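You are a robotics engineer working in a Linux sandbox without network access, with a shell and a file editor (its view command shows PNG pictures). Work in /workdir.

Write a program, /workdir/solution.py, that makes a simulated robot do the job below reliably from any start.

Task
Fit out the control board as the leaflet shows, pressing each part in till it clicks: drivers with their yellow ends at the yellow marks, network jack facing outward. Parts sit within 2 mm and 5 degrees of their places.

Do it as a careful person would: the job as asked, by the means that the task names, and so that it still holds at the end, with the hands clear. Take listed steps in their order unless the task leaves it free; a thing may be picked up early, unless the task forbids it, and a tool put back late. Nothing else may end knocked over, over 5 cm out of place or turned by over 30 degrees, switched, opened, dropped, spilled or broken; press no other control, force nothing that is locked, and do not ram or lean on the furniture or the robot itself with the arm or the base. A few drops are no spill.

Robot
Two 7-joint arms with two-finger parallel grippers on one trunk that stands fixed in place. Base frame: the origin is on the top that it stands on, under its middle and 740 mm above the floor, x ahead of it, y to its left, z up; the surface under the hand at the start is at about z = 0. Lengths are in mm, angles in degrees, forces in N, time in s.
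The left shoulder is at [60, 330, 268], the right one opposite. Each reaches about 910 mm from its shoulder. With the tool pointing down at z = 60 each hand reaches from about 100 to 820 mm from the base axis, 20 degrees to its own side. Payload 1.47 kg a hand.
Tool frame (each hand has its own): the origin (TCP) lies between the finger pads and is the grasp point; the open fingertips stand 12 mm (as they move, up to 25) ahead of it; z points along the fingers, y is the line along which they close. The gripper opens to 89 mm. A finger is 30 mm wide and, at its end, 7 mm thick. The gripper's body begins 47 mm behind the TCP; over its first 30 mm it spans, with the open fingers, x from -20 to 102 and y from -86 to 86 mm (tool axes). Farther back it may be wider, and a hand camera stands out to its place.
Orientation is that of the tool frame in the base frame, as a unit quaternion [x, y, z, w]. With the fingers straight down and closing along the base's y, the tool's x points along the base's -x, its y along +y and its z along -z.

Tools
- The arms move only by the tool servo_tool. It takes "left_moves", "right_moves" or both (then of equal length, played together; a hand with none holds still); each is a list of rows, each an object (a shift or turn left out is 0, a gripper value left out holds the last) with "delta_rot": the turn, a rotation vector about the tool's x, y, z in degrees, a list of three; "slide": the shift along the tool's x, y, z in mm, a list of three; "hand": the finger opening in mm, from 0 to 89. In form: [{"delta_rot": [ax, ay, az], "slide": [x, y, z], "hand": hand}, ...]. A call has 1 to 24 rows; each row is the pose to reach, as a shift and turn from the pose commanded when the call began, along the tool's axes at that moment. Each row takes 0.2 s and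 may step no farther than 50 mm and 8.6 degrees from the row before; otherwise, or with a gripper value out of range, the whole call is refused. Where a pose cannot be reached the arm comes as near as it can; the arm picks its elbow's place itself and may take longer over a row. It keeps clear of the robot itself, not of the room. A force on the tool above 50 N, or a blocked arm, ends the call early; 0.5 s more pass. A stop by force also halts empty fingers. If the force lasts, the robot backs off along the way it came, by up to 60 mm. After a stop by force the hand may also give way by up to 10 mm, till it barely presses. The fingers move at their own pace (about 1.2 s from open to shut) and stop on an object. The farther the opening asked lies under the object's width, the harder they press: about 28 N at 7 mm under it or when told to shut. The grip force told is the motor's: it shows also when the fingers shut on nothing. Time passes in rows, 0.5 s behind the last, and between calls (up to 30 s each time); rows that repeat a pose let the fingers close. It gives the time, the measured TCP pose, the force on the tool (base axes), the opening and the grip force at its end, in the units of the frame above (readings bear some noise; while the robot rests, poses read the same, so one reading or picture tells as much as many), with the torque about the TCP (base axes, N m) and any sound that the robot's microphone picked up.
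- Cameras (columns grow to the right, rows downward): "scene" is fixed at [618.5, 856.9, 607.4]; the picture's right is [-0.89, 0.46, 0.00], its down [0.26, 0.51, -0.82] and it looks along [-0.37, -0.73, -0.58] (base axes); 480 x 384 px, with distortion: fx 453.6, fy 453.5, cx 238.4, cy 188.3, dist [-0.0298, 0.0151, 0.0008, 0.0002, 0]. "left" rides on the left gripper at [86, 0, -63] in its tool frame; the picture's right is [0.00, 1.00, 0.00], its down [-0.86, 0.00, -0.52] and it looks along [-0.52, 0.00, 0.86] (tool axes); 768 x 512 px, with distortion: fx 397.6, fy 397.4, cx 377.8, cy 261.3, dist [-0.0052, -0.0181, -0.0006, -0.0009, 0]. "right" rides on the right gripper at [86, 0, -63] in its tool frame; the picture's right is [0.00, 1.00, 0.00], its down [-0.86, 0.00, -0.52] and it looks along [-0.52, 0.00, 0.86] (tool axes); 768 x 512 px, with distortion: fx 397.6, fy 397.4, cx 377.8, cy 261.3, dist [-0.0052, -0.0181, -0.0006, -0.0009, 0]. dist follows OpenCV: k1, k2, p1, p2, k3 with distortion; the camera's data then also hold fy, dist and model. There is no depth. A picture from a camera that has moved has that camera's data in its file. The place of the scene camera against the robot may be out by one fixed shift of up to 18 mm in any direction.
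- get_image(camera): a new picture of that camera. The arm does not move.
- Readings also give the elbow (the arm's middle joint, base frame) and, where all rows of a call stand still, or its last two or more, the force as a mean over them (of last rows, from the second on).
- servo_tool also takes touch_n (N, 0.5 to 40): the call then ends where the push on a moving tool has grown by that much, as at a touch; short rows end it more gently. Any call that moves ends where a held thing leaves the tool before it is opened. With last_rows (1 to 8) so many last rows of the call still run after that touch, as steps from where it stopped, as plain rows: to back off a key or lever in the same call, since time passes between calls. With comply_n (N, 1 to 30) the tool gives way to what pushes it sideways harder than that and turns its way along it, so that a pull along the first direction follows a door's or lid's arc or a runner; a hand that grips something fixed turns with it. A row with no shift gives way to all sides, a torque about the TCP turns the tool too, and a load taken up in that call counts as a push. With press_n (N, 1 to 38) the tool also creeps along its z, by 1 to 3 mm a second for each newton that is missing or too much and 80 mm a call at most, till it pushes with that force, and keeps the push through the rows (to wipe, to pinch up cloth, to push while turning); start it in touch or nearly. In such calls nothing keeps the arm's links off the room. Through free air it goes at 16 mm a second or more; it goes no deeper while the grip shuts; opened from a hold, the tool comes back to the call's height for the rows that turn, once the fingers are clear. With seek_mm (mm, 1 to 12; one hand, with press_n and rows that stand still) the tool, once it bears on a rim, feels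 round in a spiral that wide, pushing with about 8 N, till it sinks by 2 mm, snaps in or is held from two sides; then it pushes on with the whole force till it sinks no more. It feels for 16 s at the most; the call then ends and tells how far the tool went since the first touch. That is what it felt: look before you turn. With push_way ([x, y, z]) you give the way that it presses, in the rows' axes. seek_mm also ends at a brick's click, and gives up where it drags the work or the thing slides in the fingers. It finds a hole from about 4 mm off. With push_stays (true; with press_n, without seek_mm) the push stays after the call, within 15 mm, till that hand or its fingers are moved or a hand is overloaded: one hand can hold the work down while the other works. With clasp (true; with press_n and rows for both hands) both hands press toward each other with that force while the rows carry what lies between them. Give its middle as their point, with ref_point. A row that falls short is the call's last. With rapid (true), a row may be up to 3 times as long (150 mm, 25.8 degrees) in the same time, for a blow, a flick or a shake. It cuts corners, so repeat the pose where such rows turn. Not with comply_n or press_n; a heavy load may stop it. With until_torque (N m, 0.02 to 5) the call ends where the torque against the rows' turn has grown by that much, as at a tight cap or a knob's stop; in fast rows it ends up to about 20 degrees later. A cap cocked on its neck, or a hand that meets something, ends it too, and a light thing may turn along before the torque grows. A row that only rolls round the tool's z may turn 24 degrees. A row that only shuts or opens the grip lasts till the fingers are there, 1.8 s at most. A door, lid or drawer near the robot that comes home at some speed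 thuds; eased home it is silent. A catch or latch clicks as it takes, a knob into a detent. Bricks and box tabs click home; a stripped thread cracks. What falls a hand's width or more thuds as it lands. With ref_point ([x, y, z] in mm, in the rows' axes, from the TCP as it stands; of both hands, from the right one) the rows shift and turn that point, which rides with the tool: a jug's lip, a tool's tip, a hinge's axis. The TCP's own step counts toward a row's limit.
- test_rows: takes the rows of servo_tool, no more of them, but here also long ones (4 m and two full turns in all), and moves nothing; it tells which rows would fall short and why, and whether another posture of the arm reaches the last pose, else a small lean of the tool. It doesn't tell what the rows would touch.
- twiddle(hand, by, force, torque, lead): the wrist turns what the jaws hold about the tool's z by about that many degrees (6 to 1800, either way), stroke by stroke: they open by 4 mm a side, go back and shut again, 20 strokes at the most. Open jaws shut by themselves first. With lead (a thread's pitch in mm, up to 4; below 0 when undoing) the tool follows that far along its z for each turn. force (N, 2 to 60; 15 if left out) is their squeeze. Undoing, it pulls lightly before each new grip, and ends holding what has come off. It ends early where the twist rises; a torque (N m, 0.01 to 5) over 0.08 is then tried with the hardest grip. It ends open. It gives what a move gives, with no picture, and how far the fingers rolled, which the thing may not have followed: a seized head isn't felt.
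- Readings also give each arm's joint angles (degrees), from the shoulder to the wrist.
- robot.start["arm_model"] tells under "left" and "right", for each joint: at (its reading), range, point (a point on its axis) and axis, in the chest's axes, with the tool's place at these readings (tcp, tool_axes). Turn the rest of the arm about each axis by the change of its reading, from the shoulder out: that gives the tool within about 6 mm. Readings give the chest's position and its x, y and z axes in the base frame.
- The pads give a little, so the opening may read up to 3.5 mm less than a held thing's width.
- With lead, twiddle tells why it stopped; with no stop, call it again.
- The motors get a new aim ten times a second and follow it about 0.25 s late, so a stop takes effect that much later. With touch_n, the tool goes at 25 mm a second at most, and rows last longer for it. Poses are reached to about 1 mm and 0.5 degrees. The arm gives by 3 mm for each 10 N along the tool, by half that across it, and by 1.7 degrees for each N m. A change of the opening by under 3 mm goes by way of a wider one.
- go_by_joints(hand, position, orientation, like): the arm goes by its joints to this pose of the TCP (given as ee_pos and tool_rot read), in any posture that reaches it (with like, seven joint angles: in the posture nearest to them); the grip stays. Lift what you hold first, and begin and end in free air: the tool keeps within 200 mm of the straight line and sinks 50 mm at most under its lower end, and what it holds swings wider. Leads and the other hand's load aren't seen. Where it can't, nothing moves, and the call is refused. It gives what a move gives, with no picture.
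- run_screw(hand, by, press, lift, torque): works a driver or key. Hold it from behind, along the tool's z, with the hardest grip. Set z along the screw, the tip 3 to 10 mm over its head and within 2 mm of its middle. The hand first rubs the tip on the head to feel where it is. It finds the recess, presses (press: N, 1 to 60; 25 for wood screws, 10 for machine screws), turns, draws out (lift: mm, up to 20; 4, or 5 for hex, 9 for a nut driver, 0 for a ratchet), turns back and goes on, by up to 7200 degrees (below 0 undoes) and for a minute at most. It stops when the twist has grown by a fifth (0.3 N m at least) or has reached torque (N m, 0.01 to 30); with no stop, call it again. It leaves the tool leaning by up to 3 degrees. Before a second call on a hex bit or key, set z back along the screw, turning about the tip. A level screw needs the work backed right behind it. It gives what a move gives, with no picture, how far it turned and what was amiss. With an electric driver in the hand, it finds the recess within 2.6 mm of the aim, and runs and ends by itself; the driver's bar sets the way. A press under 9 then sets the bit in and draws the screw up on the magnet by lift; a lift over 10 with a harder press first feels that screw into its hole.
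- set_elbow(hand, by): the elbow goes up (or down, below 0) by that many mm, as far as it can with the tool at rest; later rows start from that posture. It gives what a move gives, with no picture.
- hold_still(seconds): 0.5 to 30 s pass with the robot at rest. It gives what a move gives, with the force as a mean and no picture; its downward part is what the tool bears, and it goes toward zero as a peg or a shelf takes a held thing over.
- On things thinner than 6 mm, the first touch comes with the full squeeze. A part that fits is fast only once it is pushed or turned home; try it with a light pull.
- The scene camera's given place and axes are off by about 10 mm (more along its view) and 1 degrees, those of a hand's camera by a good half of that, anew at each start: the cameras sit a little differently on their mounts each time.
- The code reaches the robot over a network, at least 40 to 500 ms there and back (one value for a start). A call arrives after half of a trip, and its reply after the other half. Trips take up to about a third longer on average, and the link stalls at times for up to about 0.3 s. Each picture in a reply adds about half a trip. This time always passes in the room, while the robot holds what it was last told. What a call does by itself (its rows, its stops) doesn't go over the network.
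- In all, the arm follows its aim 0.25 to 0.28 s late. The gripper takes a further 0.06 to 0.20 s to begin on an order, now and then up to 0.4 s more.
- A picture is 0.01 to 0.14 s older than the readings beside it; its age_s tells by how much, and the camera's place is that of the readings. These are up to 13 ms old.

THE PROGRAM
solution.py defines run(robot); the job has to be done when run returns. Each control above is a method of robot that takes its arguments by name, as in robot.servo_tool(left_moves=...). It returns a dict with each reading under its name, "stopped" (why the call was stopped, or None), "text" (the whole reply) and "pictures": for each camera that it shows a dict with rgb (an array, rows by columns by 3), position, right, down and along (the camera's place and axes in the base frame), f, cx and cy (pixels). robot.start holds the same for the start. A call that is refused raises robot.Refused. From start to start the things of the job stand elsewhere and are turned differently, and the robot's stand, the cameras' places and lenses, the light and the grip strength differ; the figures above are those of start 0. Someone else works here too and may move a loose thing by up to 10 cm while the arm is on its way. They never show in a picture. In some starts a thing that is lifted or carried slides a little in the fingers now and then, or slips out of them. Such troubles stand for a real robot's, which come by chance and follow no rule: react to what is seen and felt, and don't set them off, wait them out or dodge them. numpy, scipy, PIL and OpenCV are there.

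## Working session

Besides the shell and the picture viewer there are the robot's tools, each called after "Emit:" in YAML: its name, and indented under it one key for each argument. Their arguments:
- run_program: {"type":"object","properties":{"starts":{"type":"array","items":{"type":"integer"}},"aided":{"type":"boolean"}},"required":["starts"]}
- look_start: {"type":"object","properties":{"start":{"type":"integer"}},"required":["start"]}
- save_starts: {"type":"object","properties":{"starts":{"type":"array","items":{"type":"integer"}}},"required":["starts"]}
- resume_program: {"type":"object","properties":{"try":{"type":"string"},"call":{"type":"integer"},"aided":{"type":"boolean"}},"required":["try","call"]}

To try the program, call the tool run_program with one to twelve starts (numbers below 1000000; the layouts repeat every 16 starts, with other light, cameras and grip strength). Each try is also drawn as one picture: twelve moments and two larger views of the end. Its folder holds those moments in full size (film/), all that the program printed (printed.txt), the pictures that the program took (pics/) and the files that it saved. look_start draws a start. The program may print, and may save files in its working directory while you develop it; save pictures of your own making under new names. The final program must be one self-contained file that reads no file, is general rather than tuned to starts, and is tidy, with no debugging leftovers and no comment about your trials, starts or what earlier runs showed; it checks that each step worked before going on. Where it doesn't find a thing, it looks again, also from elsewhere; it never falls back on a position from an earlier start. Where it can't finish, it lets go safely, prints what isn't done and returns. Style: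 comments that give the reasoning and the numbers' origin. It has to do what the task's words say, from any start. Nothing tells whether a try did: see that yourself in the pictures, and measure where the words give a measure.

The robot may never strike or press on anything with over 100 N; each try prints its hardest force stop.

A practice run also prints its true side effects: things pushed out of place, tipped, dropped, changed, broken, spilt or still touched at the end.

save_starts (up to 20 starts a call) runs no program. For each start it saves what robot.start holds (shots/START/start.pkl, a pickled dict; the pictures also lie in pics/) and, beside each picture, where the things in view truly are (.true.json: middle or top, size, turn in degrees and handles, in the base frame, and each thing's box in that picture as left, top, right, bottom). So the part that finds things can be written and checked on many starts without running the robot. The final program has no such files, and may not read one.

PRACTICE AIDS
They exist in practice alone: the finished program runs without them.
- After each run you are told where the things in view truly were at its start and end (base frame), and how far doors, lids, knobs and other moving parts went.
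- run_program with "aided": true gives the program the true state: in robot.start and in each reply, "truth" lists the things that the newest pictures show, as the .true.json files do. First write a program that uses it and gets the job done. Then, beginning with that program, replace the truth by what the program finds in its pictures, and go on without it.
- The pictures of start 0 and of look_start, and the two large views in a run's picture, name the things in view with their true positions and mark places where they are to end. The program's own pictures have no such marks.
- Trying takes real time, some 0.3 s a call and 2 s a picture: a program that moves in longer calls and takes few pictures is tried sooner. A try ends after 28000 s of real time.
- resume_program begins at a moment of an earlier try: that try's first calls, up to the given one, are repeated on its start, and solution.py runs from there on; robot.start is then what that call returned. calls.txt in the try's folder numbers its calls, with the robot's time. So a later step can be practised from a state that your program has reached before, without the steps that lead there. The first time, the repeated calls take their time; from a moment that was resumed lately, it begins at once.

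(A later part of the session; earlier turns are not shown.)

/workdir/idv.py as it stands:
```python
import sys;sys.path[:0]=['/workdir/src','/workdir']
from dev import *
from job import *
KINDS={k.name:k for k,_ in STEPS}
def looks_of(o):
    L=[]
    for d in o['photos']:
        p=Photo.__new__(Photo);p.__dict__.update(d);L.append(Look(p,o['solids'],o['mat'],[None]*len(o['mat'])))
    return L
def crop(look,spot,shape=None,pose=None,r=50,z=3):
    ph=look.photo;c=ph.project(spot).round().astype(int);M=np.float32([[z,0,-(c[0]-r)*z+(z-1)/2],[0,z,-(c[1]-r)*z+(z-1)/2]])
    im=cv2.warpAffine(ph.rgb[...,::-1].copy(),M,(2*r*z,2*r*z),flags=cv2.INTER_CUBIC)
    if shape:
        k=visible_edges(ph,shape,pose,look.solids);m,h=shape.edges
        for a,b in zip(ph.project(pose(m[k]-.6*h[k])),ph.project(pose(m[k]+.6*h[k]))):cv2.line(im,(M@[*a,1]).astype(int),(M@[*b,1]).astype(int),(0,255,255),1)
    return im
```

```bash
cd /workdir; ls; cat src/models.py
```

```text
__pycache__
an1.py
avg.py
avg2.py
ba.py
ba2.py
base.py
build.py
cal.py
cal14.pkl
cal14.py
cal14b.pkl
cal14b.py
calls.py
cam.py
cmp.py
col.npy
col.py
col2.py
collect.py
colplot.py
crops.py
data.py
dbg.py
dev.py
ev.py
ex.py
ex3.py
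fitboard.py
fitparts.py
fp2.py
geo.py
grab.py
h.pkl
idv.py
lab.pkl
lab.py
lay.py
lg.py
mont.py
o1.py
o1.txt
o2.txt
old_motion.py
pics
rect.py
replay.py
runs
shots
show.py
solution.py
src
src_025
src_026
start0
t1.py
t2.py
t3.py
t4.py
t5.py
th.py
th2.py
th3.py
th4.py
th5.py
tp.py
ts.py
tv.py
v
from g import *

# ---------------------------------------------------------------------------------------------------------------------
# The things of the job. Their sizes are measured from close photos, to about 0.3 mm for the parts and sockets.
# ---------------------------------------------------------------------------------------------------------------------

MATERIALS = (UNKNOWN, TABLE, PCB, PLATE, BLACK, RACK, SHINY, MIRROR,
             PAPER, SMOKE, YELLOW, GREEN, NAVY, BLUE, SKY, RED) = range(16)


def box(material, x, y, width, length, z0, z1, sharp=True):
    """A piece of a shape; `sharp` tells whether its edges show well enough to be fitted."""
    return material, sharp, block(x - width / 2, x + width / 2, y - length / 2, y + length / 2, z0, z1)


class Shape:
    """A thing made of boxes; `step` is the spacing of the samples by which it is compared with photos."""

    def __init__(self, boxes, step):
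        self.material, self.sharp, self.solids = (np.array(column) for column in zip(*boxes))
        self.step = step
        self.lo, self.hi = self.solids[:, :3] - self.solids[:, 12:15], self.solids[:, :3] + self.solids[:, 12:15]
        self.corners = np.concatenate([np.where(pick, self.hi, self.lo) for pick in product((0, 1), repeat=3)])
        self.bulk = block(*np.c_[self.lo.min(0), self.hi.max(0)].ravel())
        self.middle, self.radius = self.bulk[:3], np.linalg.norm(self.bulk[12:15])

    @staticmethod
    def spaced(lo, hi, step):
        """The middles and the length of equal pieces about a step long."""
        n = max(1, round((hi - lo) / step))
        return lo + (np.arange(n) + 0.5) * (hi - lo) / n, (hi - lo) / n

    @cached_property
    def edges(self):
        """Pieces of the edges: their middles and half their run."""
        middles, halves = [], []
        for lo, hi in zip(self.lo[self.sharp], self.hi[self.sharp]):
            for axis in np.flatnonzero(hi - lo > 2):
                places, length = self.spaced(lo[axis], hi[axis], self.step)
                for place, pick in product(places, product((0, 1), repeat=2)):
                    middles.append(np.where(np.insert(pick, axis, 0), hi, lo))
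                    middles[-1][axis] = place
                    halves.append(np.eye(3)[axis] * length / 2)
        # Where two boxes share an edge, to within half a millimetre, it counts once.
        _, first = np.unique(np.round(np.array(middles) * 2.1), axis=0, return_index=True)
        return np.array(middles)[first], np.array(halves)[first]

    @cached_property
    def skin(self):
        """Patches of the outer surface: their middles, their normals (as long as their area) and their materials."""
        patches = []
        for lo, hi, material in zip(self.lo, self.hi, self.material):
            for axis, side in product(range(3), (-1, 1)):
                (first, a), (second, b) = (self.spaced(lo[k], hi[k], 0.7 * self.step) for k in range(3) if k != axis)
                level = (hi if side > 0 else lo)[axis] + 0.02 * side
                patches += [(*np.insert(place, axis, level), *np.eye(3)[axis] * side * a * b, material)
                            for place in product(first, second) if a * b > 0.5]
        patches = np.array(patches)
        buried = ((patches[:, None, :3] > self.lo) & (patches[:, None, :3] < self.hi)).all(2).any(1)
        patches = patches[~buried & (patches[:, 6] != UNKNOWN)]
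        return patches[:, :3], patches[:, 3:6], patches[:, 6].astype(int)


# A part's origin is under its middle, at the tips of its pins, and in its seat its axes are the board's. The end
# that the task speaks of (a driver's yellow end, the jack's mouth, a terminal's wire holes) faces -y.

def driver(colour):
    """Circuit board, yellow end, heat sink with five fins, and two headers with their pins."""
    return Shape([box(SHINY, 0, 0, 15.3, 20.4, 8.5, 10), box(YELLOW, 0, -7.85, 13.9, 4.3, 10, 14),
                  box(colour, 0, 2.65, 14, 14.1, 10, 11.5, False)]
                 + [box(colour, x, 2.65, 1.2, 14.1, 10, 21.7) for x in np.linspace(-6.4, 6.4, 5)]
                 + [box(BLACK, x, 0, 2.5, 20.4, 6, 8.5, False) for x in (-6.35, 6.35)]
                 + [box(UNKNOWN, x, 0, 0.7, 18.4, 0, 6, False) for x in (-6.35, 6.35)], 3.5)


def fuse(colour):
    """Body, head and two blades."""
    return Shape([box(colour, 0, 0, 4, 18.4, 6.7, 17), box(colour, 0, 0, 4.7, 19, 17, 19)]
                 + [box(SHINY, 0, y, 0.8, 5.2, 0, 6.7) for y in (-4.65, 4.65)], 2.6)


# Circuit board, jack (whose walls mirror their surroundings), and two headers with their pins.
NETWORK = Shape([box(NAVY, 0, 0, 24, 26, 8.5, 10), box(MIRROR, 0, -2.5, 15.7, 20.9, 10, 23.1, False),
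                 box(SHINY, 0, -2.5, 15.7, 20.9, 23.1, 23.4)]
                + [box(BLACK, x, 0, 2.5, 15.3, 6, 8.5, False) for x in (-10, 10)]
                + [box(UNKNOWN, x, 0, 0.7, 13.4, 0, 6, False) for x in (-10, 10)], 3.5)
# Body, plug, two wire holes and two screws.
TERMINAL = Shape([box(GREEN, 0, 0, 15.8, 12.7, 7.8, 21.6), box(GREEN, 0, -0.2, 14.4, 7, 0, 7.8)]
                 + [box(BLACK, x, -6, 4, 0.8, 10.6, 15.4) for x in (-3.8, 3.8)]
                 + [box(SHINY, x, 1, 3.8, 3.8, 21, 21.9) for x in (-3.8, 3.8)], 3)
# The cover is found as a plain box; its roof and walls tell which side is up.
COVER = Shape([box(SMOKE, 0, 0, 35.6, 27.5, 0, 25.7)], 4.5)
HOLLOW_COVER = Shape([box(SMOKE, 0, 0, 35.6, 27.5, 24.2, 25.7)]
                     + [box(SMOKE, x, 0, 1.5, 27.5, 0, 25.7) for x in (-17.05, 17.05)]
                     + [box(SMOKE, 0, y, 35.6, 1.5, 0, 25.7) for y in (-13, 13)], 4.5)

# The board's origin is the middle of its PCB's top, this high over the bench; +y points to the row of drivers.
PCB_TOP = 15.6
BOARD = Shape([box(PCB, 0, 0, 175.6, 103.7, -1.6, 0), box(PLATE, 0, 0, 204, 116, -PCB_TOP, -8.4),
               box(BLACK, -58, -27.9, 30.7, 22.8, 0, 9.1),  # fuse holder
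               box(BLACK, -8, -25.9, 25.5, 18, 0, 8.4),  # network socket
               box(BLACK, 65, 0, 14.2, 14.2, 0, 0.45)]  # processor
              + [box(GREEN, x, -34, 19.8, 11.9, 0, 8.9) for x in (34, 64)]  # terminal sockets
              + [box(SHINY, x, y, 8, 8, 0, 10.5, False) for x in (62, 74) for y in (20, 33)]  # capacitors
              + [box(SHINY, x, y, 6, 6, 0, 2.5, False) for x in (-83, 83) for y in (-47, 47)]  # the PCB's screws
              + [box(SHINY, x, y, 7, 7, -8.4, -6, False) for x in (-95, 95) for y in (-48, 48)]  # the plate's screws
              + [piece for x in (-57, -27, 3, 33) for piece in (  # driver sockets, yellow marks and motor plugs
                  box(BLACK, x, 23.9, 17.9, 24, 0, 8.3), box(YELLOW, x, 9.6, 18.1, 4.1, 0, 0.1),
                  box(SHINY, x, 46.15, 12.5, 4.8, 0, 6.6))], 6)

# The leaflet (an A3 sheet) leans on an easel; it and the rack for the parts are only to be kept clear of.
SHEET = Shape([box(PAPER, 0, 0.5, 420, 1, 0, 297)], 24)
LEANING = Pose([0, -96, 5.4], turn([-29.6, 0, 0]))
EASEL = np.array([block(-211, 211, -97, 97, 0, 5), block(-211, 211, -40, 97, 0, 90), block(-211, 211, 10, 97, 0, 180)])
PARTS_RACK = Shape([box(RACK, 0, 0, 91.6, 95.6, 0, 12.8)], 12)
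# The bench and the wall behind it, from the point under the board, which is screwed to the bench.
BENCH, WALL = block(-560, 900, -370, 400, -100, 0), block(-900, 900, 400, 500, 0, 1500)
# The robot's middle post with its foot, in the base frame.
TRUNK = np.array([block(-15, 15, -15, 15, -30, 8, 36), block(-45, 42, -32, 32, 38, 88),
                  block(-105, 70, -28, 28, 86, 105), rod((-15, 0, 102), (-150, 0, 780), 25)])


class Kind:
    """A sort of part. `either_way`: it fits half a turn round as well. `twin`: a turn after which it looks almost
    the same but would not fit; `inner` is then the shape that tells the two apart."""

    def __init__(self, name, shape, either_way=False, twin=None, inner=None):
        self.name, self.shape, self.inner = name, shape, inner or shape
        self.turns = [Pose(), HALF_TURN] if either_way else [Pose()]
        self.twin = twin and Pose(shape.middle, turn(twin)) * Pose(-shape.middle)


BLUE_DRIVER, RED_DRIVER = Kind('blue driver', driver(BLUE)), Kind('red driver', driver(RED))
BLUE_FUSE, RED_FUSE = Kind('blue fuse', fuse(SKY), either_way=True), Kind('red fuse', fuse(RED), either_way=True)
NETWORK_MODULE = Kind('network module', NETWORK)
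FUSE_COVER = Kind('fuse cover', COVER, either_way=True, twin=(180, 0, 0), inner=HOLLOW_COVER)
TERMINAL_BLOCK = Kind('terminal block', TERMINAL, twin=(0, 0, 180))

# The leaflet's steps in their order, each with its part's seat in the board's frame: the middle of the socket, and
# the height of the pins' tips once they are home.
STEPS = [(BLUE_DRIVER, (-57, 24, 2.4)), (BLUE_DRIVER, (-27, 24, 2.4)), (BLUE_DRIVER, (3, 24, 2.4)),
         (RED_DRIVER, (33, 24, 2.4)), (NETWORK_MODULE, (-8, -26, 2.4)),
         (BLUE_FUSE, (-48, -28, 2.9)), (RED_FUSE, (-68, -28, 2.9)), (FUSE_COVER, (-58, -28, 0)),
         (TERMINAL_BLOCK, (34, -34, 1.4)), (TERMINAL_BLOCK, (64, -34, 1.4))]
```

```bash
cd /workdir; cat t4.py; cat build.py; wc -l src/*.py
```

```text
from idv import *
def net(sharp,pins,mouth):
    return Shape([box(NAVY, 0, 0, 24, 26, 8.5, 10), box(MIRROR, 0, -2.5, 15.7, 20.9, 10, 23.1, sharp),box(MIRROR, 0, -2.5, 15.7, 20.9, 23.1, 23.4),box(BLACK,0,7.9,12,0.2,12,20.8)]
                +([box(mouth,0,-12.9,12,0.2,11.7,21.5,False)] if mouth is not None else [])
                + [box(BLACK, x, 0, 2.5, 15.3, 6, 8.5, False) for x in (-10, 10)]
                + [box(pins, x, 0, 0.7, 13.4, 0, 6, False) for x in (-10, 10)], 3.5)
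V={'old':NETWORK,'a':net(False,UNKNOWN,None),'sharp':net(True,UNKNOWN,None),'sharp+mouth':net(True,UNKNOWN,UNKNOWN),'s+m+pins':net(True,YELLOW,UNKNOWN),'m+pins':net(False,YELLOW,UNKNOWN)}
D=pickle.load(open('v/net.pkl','rb'));part=int(sys.argv[1])
for f in sorted({d[0] for d in D})[part::2]:
    for o in pickle.load(open(f,'rb')):
        if 'network module' in o['kinds'] and any(d[0]==f and d[1]==o['n'] and apart(d[2](NETWORK.middle),o['spot'])<15 for d in D):
            L=looks_of(o);old=[d[2] for d in D if d[0]==f and d[1]==o['n']][0];s=f[5:11]+' %3d'%o['n']
            for n,sh in V.items():
                m=locate(sh,L,o['spot']);e=m.pose.since(old)
                s+=' | %.2f %.2f %s'%(m.support,m.score/m.area,'%.1f/%.1f'%(np.linalg.norm(e[:3]),np.linalg.norm(e[3:])) if old.R[2,2]>.9 else 'up%s'%m.pose.R[2].round(1).tolist())
            print(s.replace('0.0,','0,').replace(', ',','))
# python build.py [dev] : writes solution.py, self-contained or with the logging wrapper
import re,sys
dev=len(sys.argv)>1
parts=[open(f'/workdir/src/{n}.py').read() for n in 'g models edges vision motion scene plan job'.split()]
if not dev:parts=[re.sub(r'^ *log\(.*\n','',p.split('#DEV')[0],flags=re.M) for p in parts]
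src='\n\n'.join(re.sub(r'^from (g|models|edges|vision|motion|scene|plan|job) import \*\n','',p,flags=re.M).strip('\n')+'\n' for p in parts)
if dev:src='import sys;sys.path[:0]=["/workdir"];import dev\n'+src+'\n_run=run\ndef run(robot):dev.wrap(robot,_run,globals())\n'
compile(src,'solution.py','exec')
open('/workdir/solution.py','w').write(src)
    80 src/edges.py
   217 src/g.py
   475 src/job.py
   144 src/models.py
   333 src/motion.py
   329 src/plan.py
   308 src/scene.py
   310 src/vision.py
  2196 total
```

```bash
cd /workdir; cat src/g.py src/edges.py
```

```text
"""Fits out the control board as its leaflet shows.

The hand cameras find the board and are calibrated on it. Loose parts show up as patches of colour, and each is
located by fitting a box model to two close photos. A planner chooses a hand and a grasp with room for the fingers
both where the part lies and in its seat; a part that lies badly is passed from hand to hand or moved to a better
place first. Each part is pressed in till it clicks and is then looked at. After any trouble the hands are freed,
the part is sought again and the step is repeated.

Lengths are in mm, forces in N and angles in degrees; only joint angles (q) are in radians.
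"""
from collections import Counter, namedtuple
from contextlib import contextmanager, suppress
from functools import cache, cached_property
from itertools import islice, product, takewhile

import cv2
import numpy as np
from scipy.sparse.csgraph import dijkstra
from scipy.spatial import ConvexHull
from scipy.spatial.transform import Rotation


# ---------------------------------------------------------------------------------------------------------------------
# Geometry
# ---------------------------------------------------------------------------------------------------------------------

UP = np.array([0.0, 0.0, 1.0])
NOTHING = np.zeros((0, 16))


def unit(v):
    v = np.asarray(v, float)
    return v / np.linalg.norm(v, axis=-1, keepdims=True)


def apart(a, b):
    """Distance as seen from above."""
    return np.linalg.norm((a - b)[..., :2], axis=-1)


def turn(vector):
    return Rotation.from_rotvec(vector, degrees=True).as_matrix()


def yaws(angles):
    return turn(np.asarray(angles)[:, None] * UP)


class Pose:
    """A place p with axes R. Multiplying chains poses; calling one maps points from its frame to the outer one."""

    def __init__(self, p=(0, 0, 0), R=np.eye(3)):
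        self.p, self.R = np.array(p, float), np.array(R, float)

    def __mul__(self, other):
        return Pose(self.p + self.R @ other.p, self.R @ other.R)

    def __call__(self, points):
        return np.asarray(points, float) @ self.R.T + self.p

    def inv(self):
        return Pose(-self.R.T @ self.p, self.R.T)

    def moved(self, change):
        """After a shift (3 numbers), or a shift and a turn about its own origin (6), both in the outer axes."""
        return Pose(self.p + change[:3], turn(change[3:]) @ self.R if len(change) > 3 else self.R)

    def since(self, other):
        """The change that moves the other pose to this one."""
        return np.r_[self.p - other.p, Rotation.from_matrix(self.R @ other.R.T).as_rotvec(degrees=True)]


HALF_TURN = Pose(R=turn([0, 0, 180]))


# Everything is modelled by solids: boxes grown by a radius. A solid is a row of 16 numbers: its middle (3), its axes
# (9), its half sizes (3) and the radius.

def block(x0, x1, y0, y1, z0, z1, radius=0.0):
    lo, hi = np.array([x0, y0, z0], float), np.array([x1, y1, z1], float)
    return np.r_[(lo + hi) / 2, np.eye(3).ravel(), np.abs(hi - lo) / 2, radius]


def rod(a, b, radius):
    a, b = np.asarray(a, float), np.asarray(b, float)
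    return np.r_[(a + b) / 2, np.linalg.svd([b - a])[2].ravel(), np.linalg.norm(b - a) / 2, 0, 0, radius]


def carried(solids, R, p):
    """The solids in one frame, or in each of a stack of frames."""
    solids = np.asarray(solids, float).reshape(-1, 16)
    Rt = np.swapaxes(R, -1, -2)
    out = np.empty(Rt.shape[:-2] + solids.shape)
    out[..., :3] = solids[:, :3] @ Rt + np.asarray(p)[..., None, :]
    out[..., 3:12] = (solids[:, 3:12].reshape(-1, 3) @ Rt).reshape(out.shape[:-1] + (9,))
    out[..., 12:] = solids[:, 12:]
    return out


def placed(solids, pose):
    return carried(solids, pose.R, pose.p)


def shifted(solids, shifts):
    """A copy of the solids for each shift."""
    return solids + np.pad(shifts, ((0, 0), (0, 13)))[:, None]


def tops(solids):
    return solids[:, 2] + (np.abs(solids[:, 5:12:3]) * solids[:, 12:15]).sum(1) + solids[:, 15]


def clearance(movers, others, enough=30.0):
    """For each set of movers its least gap to the others (one set for all, or one each), up to `enough`.

    The gap is the widest one along the axes that can separate two boxes, so it is never too large. It is negative
    where solids overlap.
    """
    if len(movers) > 150 and others.ndim == 2:  # in portions, to spare memory
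        return np.concatenate([clearance(movers[k:k + 150], others, enough) for k in range(0, len(movers), 150)])
    others = np.broadcast_to(others, (len(movers),) + others.shape[-2:])
    # A ball round each mover weeds out the pairs that are far apart.
    size = np.linalg.norm(movers[..., 12:15], axis=-1) + movers[..., 15]
    offset = movers[:, :, None, :3] - others[:, None, :, :3]
    local = np.einsum('nmij,nkmj->nkmi', others[..., 3:12].reshape(others.shape[:2] + (3, 3)), offset)
    rough = np.linalg.norm(np.maximum(np.abs(local) - others[:, None, :, 12:15], 0), axis=-1)
    n, k, m = np.nonzero(rough - others[:, None, :, 15] - size[:, :, None] < enough)
    a, b, d = movers[n, k], others[n, m], offset[n, k, m]
    A, B = a[:, 3:12].reshape(-1, 3, 3), b[:, 3:12].reshape(-1, 3, 3)
    # Face normals and crossed edges, and for the rounded corners the lines from each box to the other's middle.
    toward = np.einsum('pi,pij->pj', local[n, k, m] - np.clip(local[n, k, m], -b[:, 12:15], b[:, 12:15]), B)
    back = np.einsum('pij,pj->pi', A, d)
    back = np.einsum('pi,pij->pj', back - np.clip(back, -a[:, 12:15], a[:, 12:15]), A)
    crossed = np.cross(A[:, :, None], B[:, None]).reshape(-1, 9, 3)
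    axes = np.concatenate([A, B, crossed, toward[:, None], back[:, None]], 1)
    length = np.linalg.norm(axes, axis=-1)
    room = (np.abs(axes @ d[:, :, None]) - np.abs(axes @ A.transpose(0, 2, 1)) @ a[:, 12:15, None]
            - np.abs(axes @ B.transpose(0, 2, 1)) @ b[:, 12:15, None])
    gap = np.where(length > 1e-4, room[..., 0] / np.maximum(length, 1e-4), -np.inf).max(1) - a[:, 15] - b[:, 15]
    least = np.full(len(movers), enough)
    np.minimum.at(least, n, gap)
    return least


def cast(solids, origin, rays):
    """For each ray the distance to the first solid that it meets, that solid (or -1) and the axis of its face."""
    depth, which, face = np.full(len(rays), np.inf), np.full(len(rays), -1), np.zeros(len(rays), int)
    if not len(rays):
        return depth, which, face
    # A solid is tried only against the rays within the cone round it.
    to, half = solids[:, :3] - origin, solids[:, 12:15] + solids[:, 15:]
    far, size = np.linalg.norm(to, axis=1), np.linalg.norm(half, axis=1)
    cone = np.where(far > size, np.arcsin(np.minimum(size / far, 1)), np.pi)
    middle = unit(rays.sum(0))
    spread = np.arccos(np.clip((rays @ middle).min(), -1, 1))
    for k in np.flatnonzero(np.arccos(np.clip(to @ middle / far, -1, 1)) <= cone + spread):
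        i = np.flatnonzero(rays @ to[k] >= far[k] * np.cos(cone[k]))
        axes = solids[k, 3:12].reshape(3, 3)
        pace = 1 / (axes @ rays[i].T + 1e-12)
        mid, reach = (axes @ to[k])[:, None] * pace, half[k, :, None] * np.abs(pace)
        enter = mid - reach
        near = enter.max(0)
        hit = (near < (mid + reach).min(0)) & (near > 0) & (near < depth[i])
        i = i[hit]
        depth[i], which[i], face[i] = near[hit], k, enter[:, hit].argmax(0)
    return depth, which, face


def hidden(points, eye, solids):
    return cast(solids, eye, unit(points - eye))[0] < np.linalg.norm(points - eye, axis=1) - 2


def undistort(lens, pixels):
    """The pixels' rays in the camera's axes."""
    fx, fy, cx, cy, *dist = lens
    matrix = np.array([[fx, 0, cx], [0, fy, cy], [0, 0, 1]])
    flat = cv2.undistortPoints(np.asarray(pixels, float).reshape(-1, 1, 2), matrix, np.array(dist, float))
    return unit(np.c_[flat[:, 0], np.ones(len(flat))])


class View:
    """A picture and its camera, which sits off its told pose by `mount`."""

    def __init__(self, picture, mount=Pose()):
        self.rgb = picture['rgb']
        self.lens = (picture['f'], picture.get('fy', picture['f']), picture['cx'], picture['cy'],
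                     *picture.get('dist', [0] * 5))
        axes = np.array([picture['right'], picture['down'], picture['along']]).T
        self.told = Pose(picture['position'], Rotation.from_matrix(axes).as_matrix())
        self.pose = self.told * mount
        self.last = np.array(self.rgb.shape[1::-1]) - 1

    def project(self, points):
        fx, fy, cx, cy, k1, k2, p1, p2, k3 = self.lens
        local = (np.asarray(points) - self.pose.p) @ self.pose.R
        z = np.maximum(local[..., 2], 1e-3)
        x, y = local[..., 0] / z, local[..., 1] / z
        r = np.minimum(x * x + y * y, 2.0)  # beyond the picture's corners the polynomial would fold back
        gain = 1 + r * (k1 + r * (k2 + r * k3)) + 2 * (p1 * y + p2 * x)
        return np.stack([(x * gain + p2 * r) * fx + cx, (y * gain + p1 * r) * fy + cy], -1)

    def rays(self, pixels):
        return undistort(self.lens, pixels) @ self.pose.R.T

    def on_level(self, pixels, z):
        rays = self.rays(pixels)
        return self.pose.p + rays * ((z - self.pose.p[2]) / rays[:, 2])[:, None]

    def inside(self, pixels, margin=0):
        return ((pixels > margin) & (pixels < self.last - margin)).all(-1)
#DEV


def log(*a):
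    log.sink(*a)
log.sink=print
Pose.__repr__=lambda self:'%s %s' % (np.round(self.p, 1), np.round(Rotation.from_matrix(self.R).as_euler('ZYX', degrees=True), 1))
from models import *

# ---------------------------------------------------------------------------------------------------------------------
# Fitting a shape's edges to photos: this gives the last tenths of a millimetre.
# ---------------------------------------------------------------------------------------------------------------------


def visible_edges(view, shape, pose, others):
    """The pieces of edge that should show: not hidden, and with something different on their two sides."""
    middles, halves = shape.edges
    points = pose(middles)
    pixels = view.project(points)
    along = view.project(pose(middles + halves)) - pixels
    length = np.linalg.norm(along, axis=1)
    which = np.flatnonzero(view.inside(pixels, 6) & (length > 0.7))
    if not len(which):
        return which
    # One ray at the edge and one just under a pixel to either side; depths count from the edge.
    solids = np.vstack([placed(shape.solids, pose), others])
    material = np.r_[shape.material, np.full(len(others) + 1, -1)]
    sight, aside = points[which] - view.pose.p, 0.8 * along[which, ::-1] * [1, -1] / length[which, None]
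    rays = np.vstack([unit(sight), view.rays(pixels[which] + aside), view.rays(pixels[which] - aside)])
    depth, solid, face = (a.reshape(3, -1) for a in cast(solids, view.pose.p, rays))
    depth = np.minimum(depth - np.linalg.norm(sight, axis=1), 100)
    differ = (material[solid[1]] != material[solid[2]]) | (face[1] != face[2]) | (np.abs(depth[1] - depth[2]) > 2.5)
    return which[differ & (depth[0] > -0.3) & (depth.min(0) > -6)]


def nearest_edges(view, points, ends, reach):
    """Looks across each piece of edge, up to `reach` pixels, for a step in colour.

    Returns how many pixels the piece moves across itself for a mm along each axis, and the step's offset and height.
    """
    pixels = view.project(points)
    along = view.project(ends) - pixels
    across = unit(along[:, ::-1] * [1, -1])
    # Five lines across each piece are averaged against the grain of the picture.
    steps = np.arange(-reach - 1, reach + 1.01, 0.5)
    grid = (pixels[:, None, None] + steps[:, None, None] * across[:, None, None]
            + np.linspace(-0.7, 0.7, 5)[:, None] * along[:, None, None])
    profile = cv2.remap(view.tones, grid.reshape(len(points), -1, 2).astype(np.float32), None, cv2.INTER_CUBIC,
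                        borderMode=cv2.BORDER_REPLICATE).reshape(len(points), len(steps), 5, 3).mean(2)
    slope = np.linalg.norm(profile[:, 2:] - profile[:, :-2], axis=2)
    # Of the peaks above the grain (2.5 levels) a near and strong one wins; a parabola places it between the samples.
    before, peak, after = slope[:, :-2], slope[:, 1:-1], slope[:, 2:]
    offset = steps[2:-2] + 0.25 * (before - after) / np.minimum(before - 2 * peak + after, -1e-6)
    merit = np.sqrt(peak) * np.exp(-0.5 * (steps[2:-2] / (0.6 * reach)) ** 2)
    merit = merit * ((peak >= before) & (peak >= after) & (peak > 2.5))
    best = np.arange(len(points)), merit.argmax(1)
    found = merit[best] > 0
    shift = np.stack([((view.project(points + 0.01 * e) - pixels) * across).sum(1) / 0.01 for e in np.eye(3)], 1)
    return shift, np.where(found, offset[best], 0), np.where(found, peak[best], 0)


def fit_edges(shape, pose, looks, slack, reaches):
    """Robust least squares with an ever shorter reach.

    `slack` is how far the pose may be off: six spreads, or their information matrix. Returns the pose, the share of
    the edges that lie within 0.7 pixels of a step, and the fit's information matrix.
    """
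    prior = np.diag(1 / np.square(slack)) if np.ndim(slack) == 1 else slack
    first, (middles, halves) = pose, shape.edges
    for reach in reaches:
        rows = []
        for look in looks:
            seen = visible_edges(look.photo, shape, pose, look.solids)
            if len(seen):
                points = pose(middles[seen])
                shift, offset, strength = nearest_edges(look.photo, points, pose(middles[seen] + halves[seen]), reach)
                rows.append(np.c_[shift, np.radians(np.cross(points - pose.p, shift)), offset, strength])
        if not rows:
            return first, 0.0, np.zeros((6, 6))
        rows = np.vstack(rows)
        J, offset, strength, step = rows[:, :6], rows[:, 6], rows[:, 7], np.zeros(6)
        for scale in np.geomspace(reach, reach / 4, 6):  # faint steps and those far off the fit count less and less
            weight = np.minimum(strength / 20, 1) / (1 + ((offset - J @ step) / scale) ** 2) ** 2 / (scale + 0.3) ** 2
            information = J.T @ (J * weight[:, None])
            step = np.linalg.solve(information + prior, J.T @ (weight * offset) - prior @ pose.since(first))
        pose = pose.moved(step)
    return pose, np.mean((np.abs(offset - J @ step) < 0.7) & (strength > 4)), information
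```

```bash
cd /workdir; cat src/vision.py
```

```text
from edges import *

# ---------------------------------------------------------------------------------------------------------------------
# Colours, and the search for a shape's pose
# ---------------------------------------------------------------------------------------------------------------------

# Light and colour cast vary, so colours are taken relative to the bench top's. A tint is (red - green, blue - green)
# over the sum of the three; brightness is the log of the brightest. Glare and blur draw a tint toward grey, so each
# material covers a line from grey to its purest tint. The figures are sampled from photos of the things themselves:
# purest tint, least share of it, fit of paler tints, spread about the line, darkest, brightest.
GREY = np.array([0.07, -0.03])
PALETTE = {UNKNOWN: ((0.07, -0.04), 0.0, 1.0, 0.025, -3.0, 1.5),
           TABLE: ((-0.008, 0.004), 0.78, 0.0, 0.010, -2.2, 0.6),
           PCB: ((-0.28, -0.23), 0.3, 0.85, 0.025, -2.0, 0.9),
           PLATE: ((0.102, -0.103), 0.3, 0.8, 0.022, -1.5, 0.9),
           BLACK: ((0.00, -0.10), 0.0, 1.0, 0.045, -3.0, -0.9),
           RACK: ((0.055, -0.022), 0.0, 1.0, 0.013, -2.0, -0.2),
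           SHINY: ((0.07, -0.05), 0.0, 1.0, 0.035, -0.9, 1.5),
           MIRROR: ((-0.02, 0.11), 0.0, 1.0, 0.035, -1.5, -0.3),
           PAPER: ((0.03, -0.13), 0.0, 1.0, 0.035, -1.4, 0.9),
           SMOKE: ((0.022, -0.012), 0.25, 0.7, 0.011, -0.9, 0.5),
           YELLOW: ((0.21, -0.27), 0.4, 0.4, 0.045, -0.7, 0.9),
           GREEN: ((-0.32, -0.32), 0.4, 0.3, 0.028, -1.8, 0.6),
           NAVY: ((-0.05, 0.27), 0.2, 0.5, 0.020, -1.5, 0.1),
           BLUE: ((-0.12, 0.33), 0.35, 0.4, 0.035, -1.3, 0.1),
           SKY: ((-0.19, 0.14), 0.5, 0.4, 0.060, -1.6, 0.7),
           RED: ((0.65, -0.03), 0.25, 0.4, 0.035, -1.4, 0.7)}
TINTS, LIGHTS = np.linspace(-0.5, 0.75, 256), np.linspace(-3, 1.5, 46)
USUAL_TABLE = np.array([115, 140, 165])  # the bench top's blue grey, until a photo shows enough of it


@cache
def fitness():
    """Tables of how well (0 to 1) each tint and each brightness fits each material."""
    tints = np.stack(np.meshgrid(TINTS, TINTS, indexing='ij'), -1).reshape(-1, 2) - GREY
    by_tint, by_light = [], []
    for material in MATERIALS:
        purest, least, glare, spread, darkest, brightest = PALETTE[material]
        way = purest - GREY
        share = tints @ way / (way @ way)
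        offs = (np.linalg.norm(tints - np.clip(share, lowest, 1)[:, None] * way, axis=1) for lowest in (least, 0))
        pure, pale = (1 / (1 + (off / spread) ** 4) for off in offs)
        by_tint.append(np.maximum(pure, glare * pale))
        by_light.append(0.25 + 0.75 / (1 + ((LIGHTS - np.clip(LIGHTS, darkest, brightest)) / 0.25) ** 2))
    return np.float32(by_tint), np.float32(by_light)


def as_seen(material, upward):
    """Polished metal mirrors the bench, but the ceiling where its normal points up."""
    return np.where((material == MIRROR) & (upward > 0.6), SHINY, material)


def rung(values, ladder):
    return np.clip((values - ladder[0]) / (ladder[1] - ladder[0]) + 0.5, 0, len(ladder) - 1).astype(np.int32)


def table_colour(rgb, otherwise):
    """The bench top's colour in a picture; it is the only large blue grey surface about."""
    pixels = rgb[::4, ::4].reshape(-1, 3) + 1.0
    red, green, blue = pixels.T
    bluish = (blue > 1.17 * red) & (blue < 1.7 * red) & (green > 1.05 * red) & (blue > 0.98 * green)
    pixels = pixels[bluish & (blue < 250) & (green > 50)]
    if len(pixels) < 0.08 * len(red):
        return otherwise
    return np.median(pixels / pixels[:, 1:2], axis=0) * np.median(pixels[:, 1])


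@cache
def ray_grid(lens, width, height):
    """A ray for each two by two pixels."""
    return np.float32(undistort(lens, np.stack(np.meshgrid(np.arange(0.5, width, 2), np.arange(0.5, height, 2)), -1)))


class Photo(View):
    """A view with its colours worked out. `robot` holds the robot's solids as they stood."""

    def __init__(self, picture, mount, table, robot):
        super().__init__(picture, mount)
        self.table, self.robot = np.float32(table), robot

    @property
    def tones(self):
        return self.rgb.astype(np.float32)

    @cached_property
    def colours(self):
        """Each pixel's places in the tables of fitness. The 0.03 keeps the grain from tinting black."""
        red, green, blue = cv2.split(cv2.GaussianBlur(self.tones, (0, 0), 0.7) / self.table + 0.03)
        total = red + green + blue
        tint = rung((red - green) / total, TINTS) * len(TINTS) + rung((blue - green) / total, TINTS)
        light = rung(np.log(np.maximum(np.maximum(red, green), blue)), LIGHTS)
        return tint.astype(np.uint16), light.astype(np.uint8)

    def fits(self, material, where=np.s_[:, :]):
        (by_tint, by_light), (tint, light) = fitness(), self.colours
        return by_tint[material, tint[where]] * by_light[material, light[where]]

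    def stands_out(self):
        """Pixels whose tint differs from that of their surroundings, as a sheen or a shadow on the bench does not."""
        around = cv2.medianBlur(np.ascontiguousarray(self.rgb[4::8, 4::8]), 17)
        around = cv2.resize(around, self.rgb.shape[1::-1]) / self.table + 0.03
        here = cv2.GaussianBlur(self.tones, (0, 0), 1.0) / self.table + 0.03
        return np.abs(here / here.sum(2, keepdims=True) - around / around.sum(2, keepdims=True)).sum(2) > 0.07

    def contrast(self, y, x):
        """How sharply the colour changes at the rim of a patch of pixels."""
        lo, hi = np.maximum([y.min() - 8, x.min() - 8], 0), (y.max() + 9, x.max() + 9)
        tones = np.log(self.rgb[lo[0]:hi[0], lo[1]:hi[1]] + np.float32(15))
        patch = np.zeros(tones.shape[:2], np.uint8)
        patch[y - lo[0], x - lo[1]] = 1
        rim = cv2.morphologyEx(patch, cv2.MORPH_GRADIENT, np.ones((3, 3))) > 0
        step = cv2.morphologyEx(cv2.GaussianBlur(tones, (0, 0), 1.0), cv2.MORPH_GRADIENT, np.ones((5, 5)))
        return np.median(np.linalg.norm(step[rim], axis=1))

    @cached_property
    def lines(self):
        """The way that lines run at each pixel, as cosine and sine of twice their angle; zero where there are none."""
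        tones = cv2.GaussianBlur(np.sqrt(self.tones), (0, 0), 0.7)
        gx, gy = (cv2.Sobel(tones, -1, *order, scale=1 / 8) for order in ((1, 0), (0, 1)))
        xx, yy, xy = (cv2.transform(a * b, np.ones((1, 3))) for a, b in ((gx, gx), (gy, gy), (gx, gy)))
        lines = np.dstack([yy - xx, -2 * xy]) / (xx + yy + 0.02)[..., None]
        return cv2.GaussianBlur(lines, (0, 0), 0.8).astype(np.float16)


class Look:
    """A photo with what is known to be in it: each pixel's solid, material and depth, and how well its colour fits."""

    def __init__(self, photo, solids, materials, owners):
        self.photo, self.solids = photo, np.vstack([solids, photo.robot])
        height, width = photo.rgb.shape[:2]
        rays = ray_grid(photo.lens, width, height) @ np.float32(photo.pose.R.T)
        depth, which, face = cast(self.solids, photo.pose.p, rays)
        unknown = len(photo.robot) + 1  # the robot's solids, and last the void
        material = np.r_[materials, [UNKNOWN] * unknown][which]
        material = as_seen(material, np.abs(self.solids[which, 5 + 3 * face])).astype(np.uint8)
        self.which, self.material, self.depth = (a.reshape(height // 2, width // 2).repeat(2, 0).repeat(2, 1)
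                                                 for a in (which.astype(np.int16), material, np.float32(depth)))
        self.owners, self.fit = owners + [None] * unknown, photo.fits(self.material)

    def covered_by(self, things):
        return np.array([owner in things for owner in self.owners])[self.which]

    def shows(self, point):
        """Whether a part at that point (10 mm round it, 25 mm deep) would be in plain view."""
        points = point + 10 * np.array([[0, 0, 0], [1, 0, 0], [-1, 0, 0], [0, 1, 0], [0, -1, 0]])
        pixels = self.photo.project(points)
        if not self.photo.inside(pixels, 10).all():
            return False
        x, y = pixels.astype(int).T
        return (self.depth[y, x] > np.linalg.norm(points - self.photo.pose.p, axis=1) - 25).all()


@cache
def sight_lines(shape):
    """200 evenly spread directions, and for each the samples of skin and edges that the shape itself doesn't hide."""
    k = np.arange(200) + 0.5
    z, angle = 1 - k / 100, k * np.pi * (1 + 5 ** 0.5)
    directions = np.c_[np.sqrt(1 - z * z) * np.cos(angle), np.sqrt(1 - z * z) * np.sin(angle), z]
    points, open_to = np.vstack([shape.skin[0], shape.edges[0]]), []
    for eye in shape.middle + directions * 10 * shape.radius:
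        far = np.linalg.norm(points - eye, axis=1)
        open_to.append(cast(shape.solids[shape.material != UNKNOWN], eye, unit(points - eye))[0] > far - 0.3)
    return directions, np.array(open_to)


def rate(shape, looks, R, p):
    """The score and the area in view, both in mm2, of the shape with each of the axes R and middles p.

    The score counts the area whose colour the shape explains better than what lies behind it, and the edges that
    run along lines of the photo.
    """
    directions, open_to = sight_lines(shape)
    (patches, normals, material), (middles, halves) = shape.skin, shape.edges
    # Many poses at once get an even share of the samples: 80000 in all, but 150 each at least.
    share = min(1.0, max(80000 / len(R), 150) / open_to.shape[1])
    chosen = np.flatnonzero(np.arange(open_to.shape[1]) * 0.618034 % 1 < share)
    points = np.float32(np.vstack([patches, middles]) - shape.middle)
    score, seen = np.zeros(len(R)), np.zeros(len(R))
    for look in looks:
        photo = look.photo
        eye = np.einsum('nij,ni->nj', R, photo.pose.p - p)
        n, k = np.nonzero(open_to[(eye @ directions.T).argmax(1)][:, chosen])
        world = (points[chosen] @ np.float32(R).transpose(0, 2, 1))[n, k] + p[n]
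        k, pixels = chosen[k], photo.project(world)
        x, y = np.clip(pixels + 0.5, 0, photo.last).astype(int).T
        sight = eye[n] - points[k]
        far = np.sqrt(np.einsum('ij,ij->i', sight, sight))
        shows = photo.inside(pixels) & (look.depth[y, x] > far - 2)

        i = np.flatnonzero(shows & (k < len(patches)))
        area = np.maximum(np.einsum('ij,ij->i', sight[i], normals[k[i]]), 0) / far[i]
        fit = photo.fits(as_seen(material[k[i]], (R[:, 2] @ unit(normals).T)[n[i], k[i]]), (y[i], x[i]))
        score += np.bincount(n[i], area * (fit - look.fit[y[i], x[i]]), len(R))
        seen += np.bincount(n[i], area, len(R))

        # An edge counts as a strip a third of a step wide; the 0.3 makes an edge with no line under it a loss.
        i = np.flatnonzero(shows & (k >= len(patches)))
        half = np.einsum('nij,nj->ni', R[n[i]], halves[k[i] - len(patches)])
        dx, dy = (photo.project(world[i] + half) - pixels[i]).T
        lines, length = photo.lines[y[i], x[i]], np.hypot(dx, dy) + 1e-6
        along = (lines[:, 0] * (dx * dx - dy * dy) + lines[:, 1] * 2 * dx * dy) / length ** 2
        score += np.bincount(n[i], shape.step / 3 * 2 * length * far[i] / photo.lens[0] * (along - 0.3), len(R))
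    return score / share, seen / share


def search(shape, looks, R, p, spread):
    """The best pose near the given ones: ever fewer of the best are shaken, by ever less than the spread."""
    chance, spread = np.random.default_rng(0), np.array(spread, float)
    score = rate(shape, looks, R, p)[0]
    for keep in (300, 120, 60, 30, 16, 8, 4):
        best = np.argsort(-score)[:keep]
        R, p, shakes = R[best], p[best], max(6, 150 // len(best))
        change = chance.normal(size=(len(best), shakes, 2, 3)) * spread.reshape(2, 3)
        change[:, 0] = 0
        R = (turn(change[:, :, 1].reshape(-1, 3)).reshape(len(best), shakes, 3, 3) @ R[:, None]).reshape(-1, 3, 3)
        p = (p[:, None] + change[:, :, 0]).reshape(-1, 3)
        score = rate(shape, looks, R, p)[0]
        best = score.reshape(-1, shakes).argmax(1) + shakes * np.arange(len(best))
        R, p, score, spread = R[best], p[best], score[best], spread * 0.75
    k = score.argmax()
    return Pose(p[k], R[k]) * Pose(-shape.middle)


def search_turns(shape, looks, R, pose, spread):
    """The same, from one place with several axes."""
    return search(shape, looks, R, np.tile(pose(shape.middle), (len(R), 1)), spread)


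@cache
def rests(shape):
    """The ways to lie on a flat surface, as (axes, height of the middle): the hull's faces under the centre of mass."""
    volume = shape.solids[:, 12:15].prod(1)
    centre = volume @ shape.solids[:, :3] / volume.sum()
    planes = np.unique(ConvexHull(shape.corners).equations.round(4), axis=0)
    ways = []
    for normal, offset in zip(planes[:, :3], planes[:, 3]):
        foot = centre - (centre @ normal + offset) * normal
        if (planes[:, :3] @ foot + planes[:, 3]).max() < 0.02:
            ways.append((Rotation.align_vectors([-UP], [normal])[0].as_matrix(), -(shape.middle @ normal + offset)))
    return ways


def laid(shape, R):
    """The way of lying that is nearest to these axes."""
    lying, height = max(rests(shape), key=lambda way: way[0][2] @ R[2])
    return Rotation.align_vectors([UP], [R @ lying[2]])[0].as_matrix() @ R, height


class Match:
    """A pose after the fit of its edges, with the share of them that was found (support), its score and its area."""

    def __init__(self, shape, looks, pose, slack, reaches=(3, 2, 1.5)):
        self.pose, self.support, self.information = fit_edges(shape, pose, looks, slack, reaches)
        self.score, self.area = (a[0] for a in rate(shape, looks, self.pose.R[None], self.pose(shape.middle)[None]))


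# Slack in x, y, z and in the turns about them: for a part flat on the bench, flat on something else, or leaning.
FLAT, LEVEL, FREE = (3, 3, 0.15, 0.05, 0.05, 8), (3, 3, 3, 1.5, 1.5, 8), (3, 3, 3, 8, 8, 8)
QUARTER_TURNS = Rotation.create_group('O').as_matrix()


def locate(shape, looks, spot):
    """The best match near a spot. Boxy parts look much alike after quarter turns, so all 24 are compared."""
    chance = np.random.default_rng(1)
    R = np.array([yaw @ lying for lying, _ in rests(shape) for yaw in yaws(range(0, 360, 6))])
    pose = search(shape, looks, R, spot + chance.normal(size=(len(R), 3)), (2.5, 2.5, 2.5, 0, 0, 9))
    middle = pose(shape.middle)
    R, heights = map(np.array, zip(*(laid(shape, R) for R in pose.R @ QUARTER_TURNS)))
    on_bench = middle[2] < laid(shape, pose.R)[1] + 4  # the lowest thing to lie on, the plate, is 7 mm high
    p = np.tile(middle, (len(R), 1))
    if on_bench:
        p[:, 2] = heights
    pose = search(shape, looks, R, p, (1.5, 1.5, 0 if on_bench else 1.5, 0, 0, 4))
    lying = Match(shape, looks, pose, FLAT if on_bench else LEVEL)
    if lying.support > 0.72 and lying.score > 0.7 * lying.area > 0:
        return lying
    # It may lean on something. A free fit always does a little better, so it has to win clearly.
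    R = Rotation.random(1200, chance).as_matrix()
    pose = search(shape, looks, R, middle + chance.normal(size=(len(R), 3)), (2, 2, 2, 10, 10, 10))
    leaning = Match(shape, looks, search_turns(shape, looks, pose.R @ QUARTER_TURNS, pose, (1, 1, 1, 4, 4, 4)), FREE)
    rise = leaning.pose(shape.middle)[2] - lying.pose(shape.middle)[2]
    differs = np.linalg.norm(leaning.pose.since(lying.pose)[3:]) > 5 or abs(rise) > 2
    better = leaning.score > 1.08 * lying.score and leaning.support > lying.support + 0.1
    return leaning if differs and better else lying


def unevenness(shape, looks, pose):
    """The area in mm2 whose brightness is out of line with the rest of its face (fully so at half as much again)."""
    total, solids = 0.0, placed(shape.solids, pose)
    for look in looks:
        photo, corners = look.photo, look.photo.project(pose(shape.corners))
        lo, hi = np.clip([corners.min(0), corners.max(0)], 0, photo.last).astype(int)
        x, y = np.mgrid[lo[0]:hi[0] + 1, lo[1]:hi[1] + 1].reshape(2, -1)
        depth, which, face = cast(solids, photo.pose.p, photo.rays(np.c_[x, y]))
        label = np.where((which >= 0) & (depth < look.depth[y, x] + 2), shape.material[which] * 3 + face, -1)
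        light = LIGHTS[photo.colours[1][y, x]]
        for region in (label == k for k in np.unique(label[label >= 0])):
            odd = np.minimum(np.abs(light[region] - np.median(light[region])) / 0.4, 1)
            total += odd @ (depth[region] / photo.lens[0]) ** 2
    return total


def right_way_round(kind, looks, pose):
    """Of a pose and its twin the one that explains the part's holes, which otherwise are blots on plain faces."""
    if not kind.twin:
        return pose
    options = [Match(kind.shape, looks, option, np.array(LEVEL) / 10) for option in (pose, pose * kind.twin)]
    return max(options, key=lambda match: match.score - 2 * unevenness(kind.inner, looks, match.pose)).pose
#DEV
Match.__repr__=lambda self:'%s score %.0f area %.0f support %.2f' % (self.pose, self.score, self.area, self.support)
```

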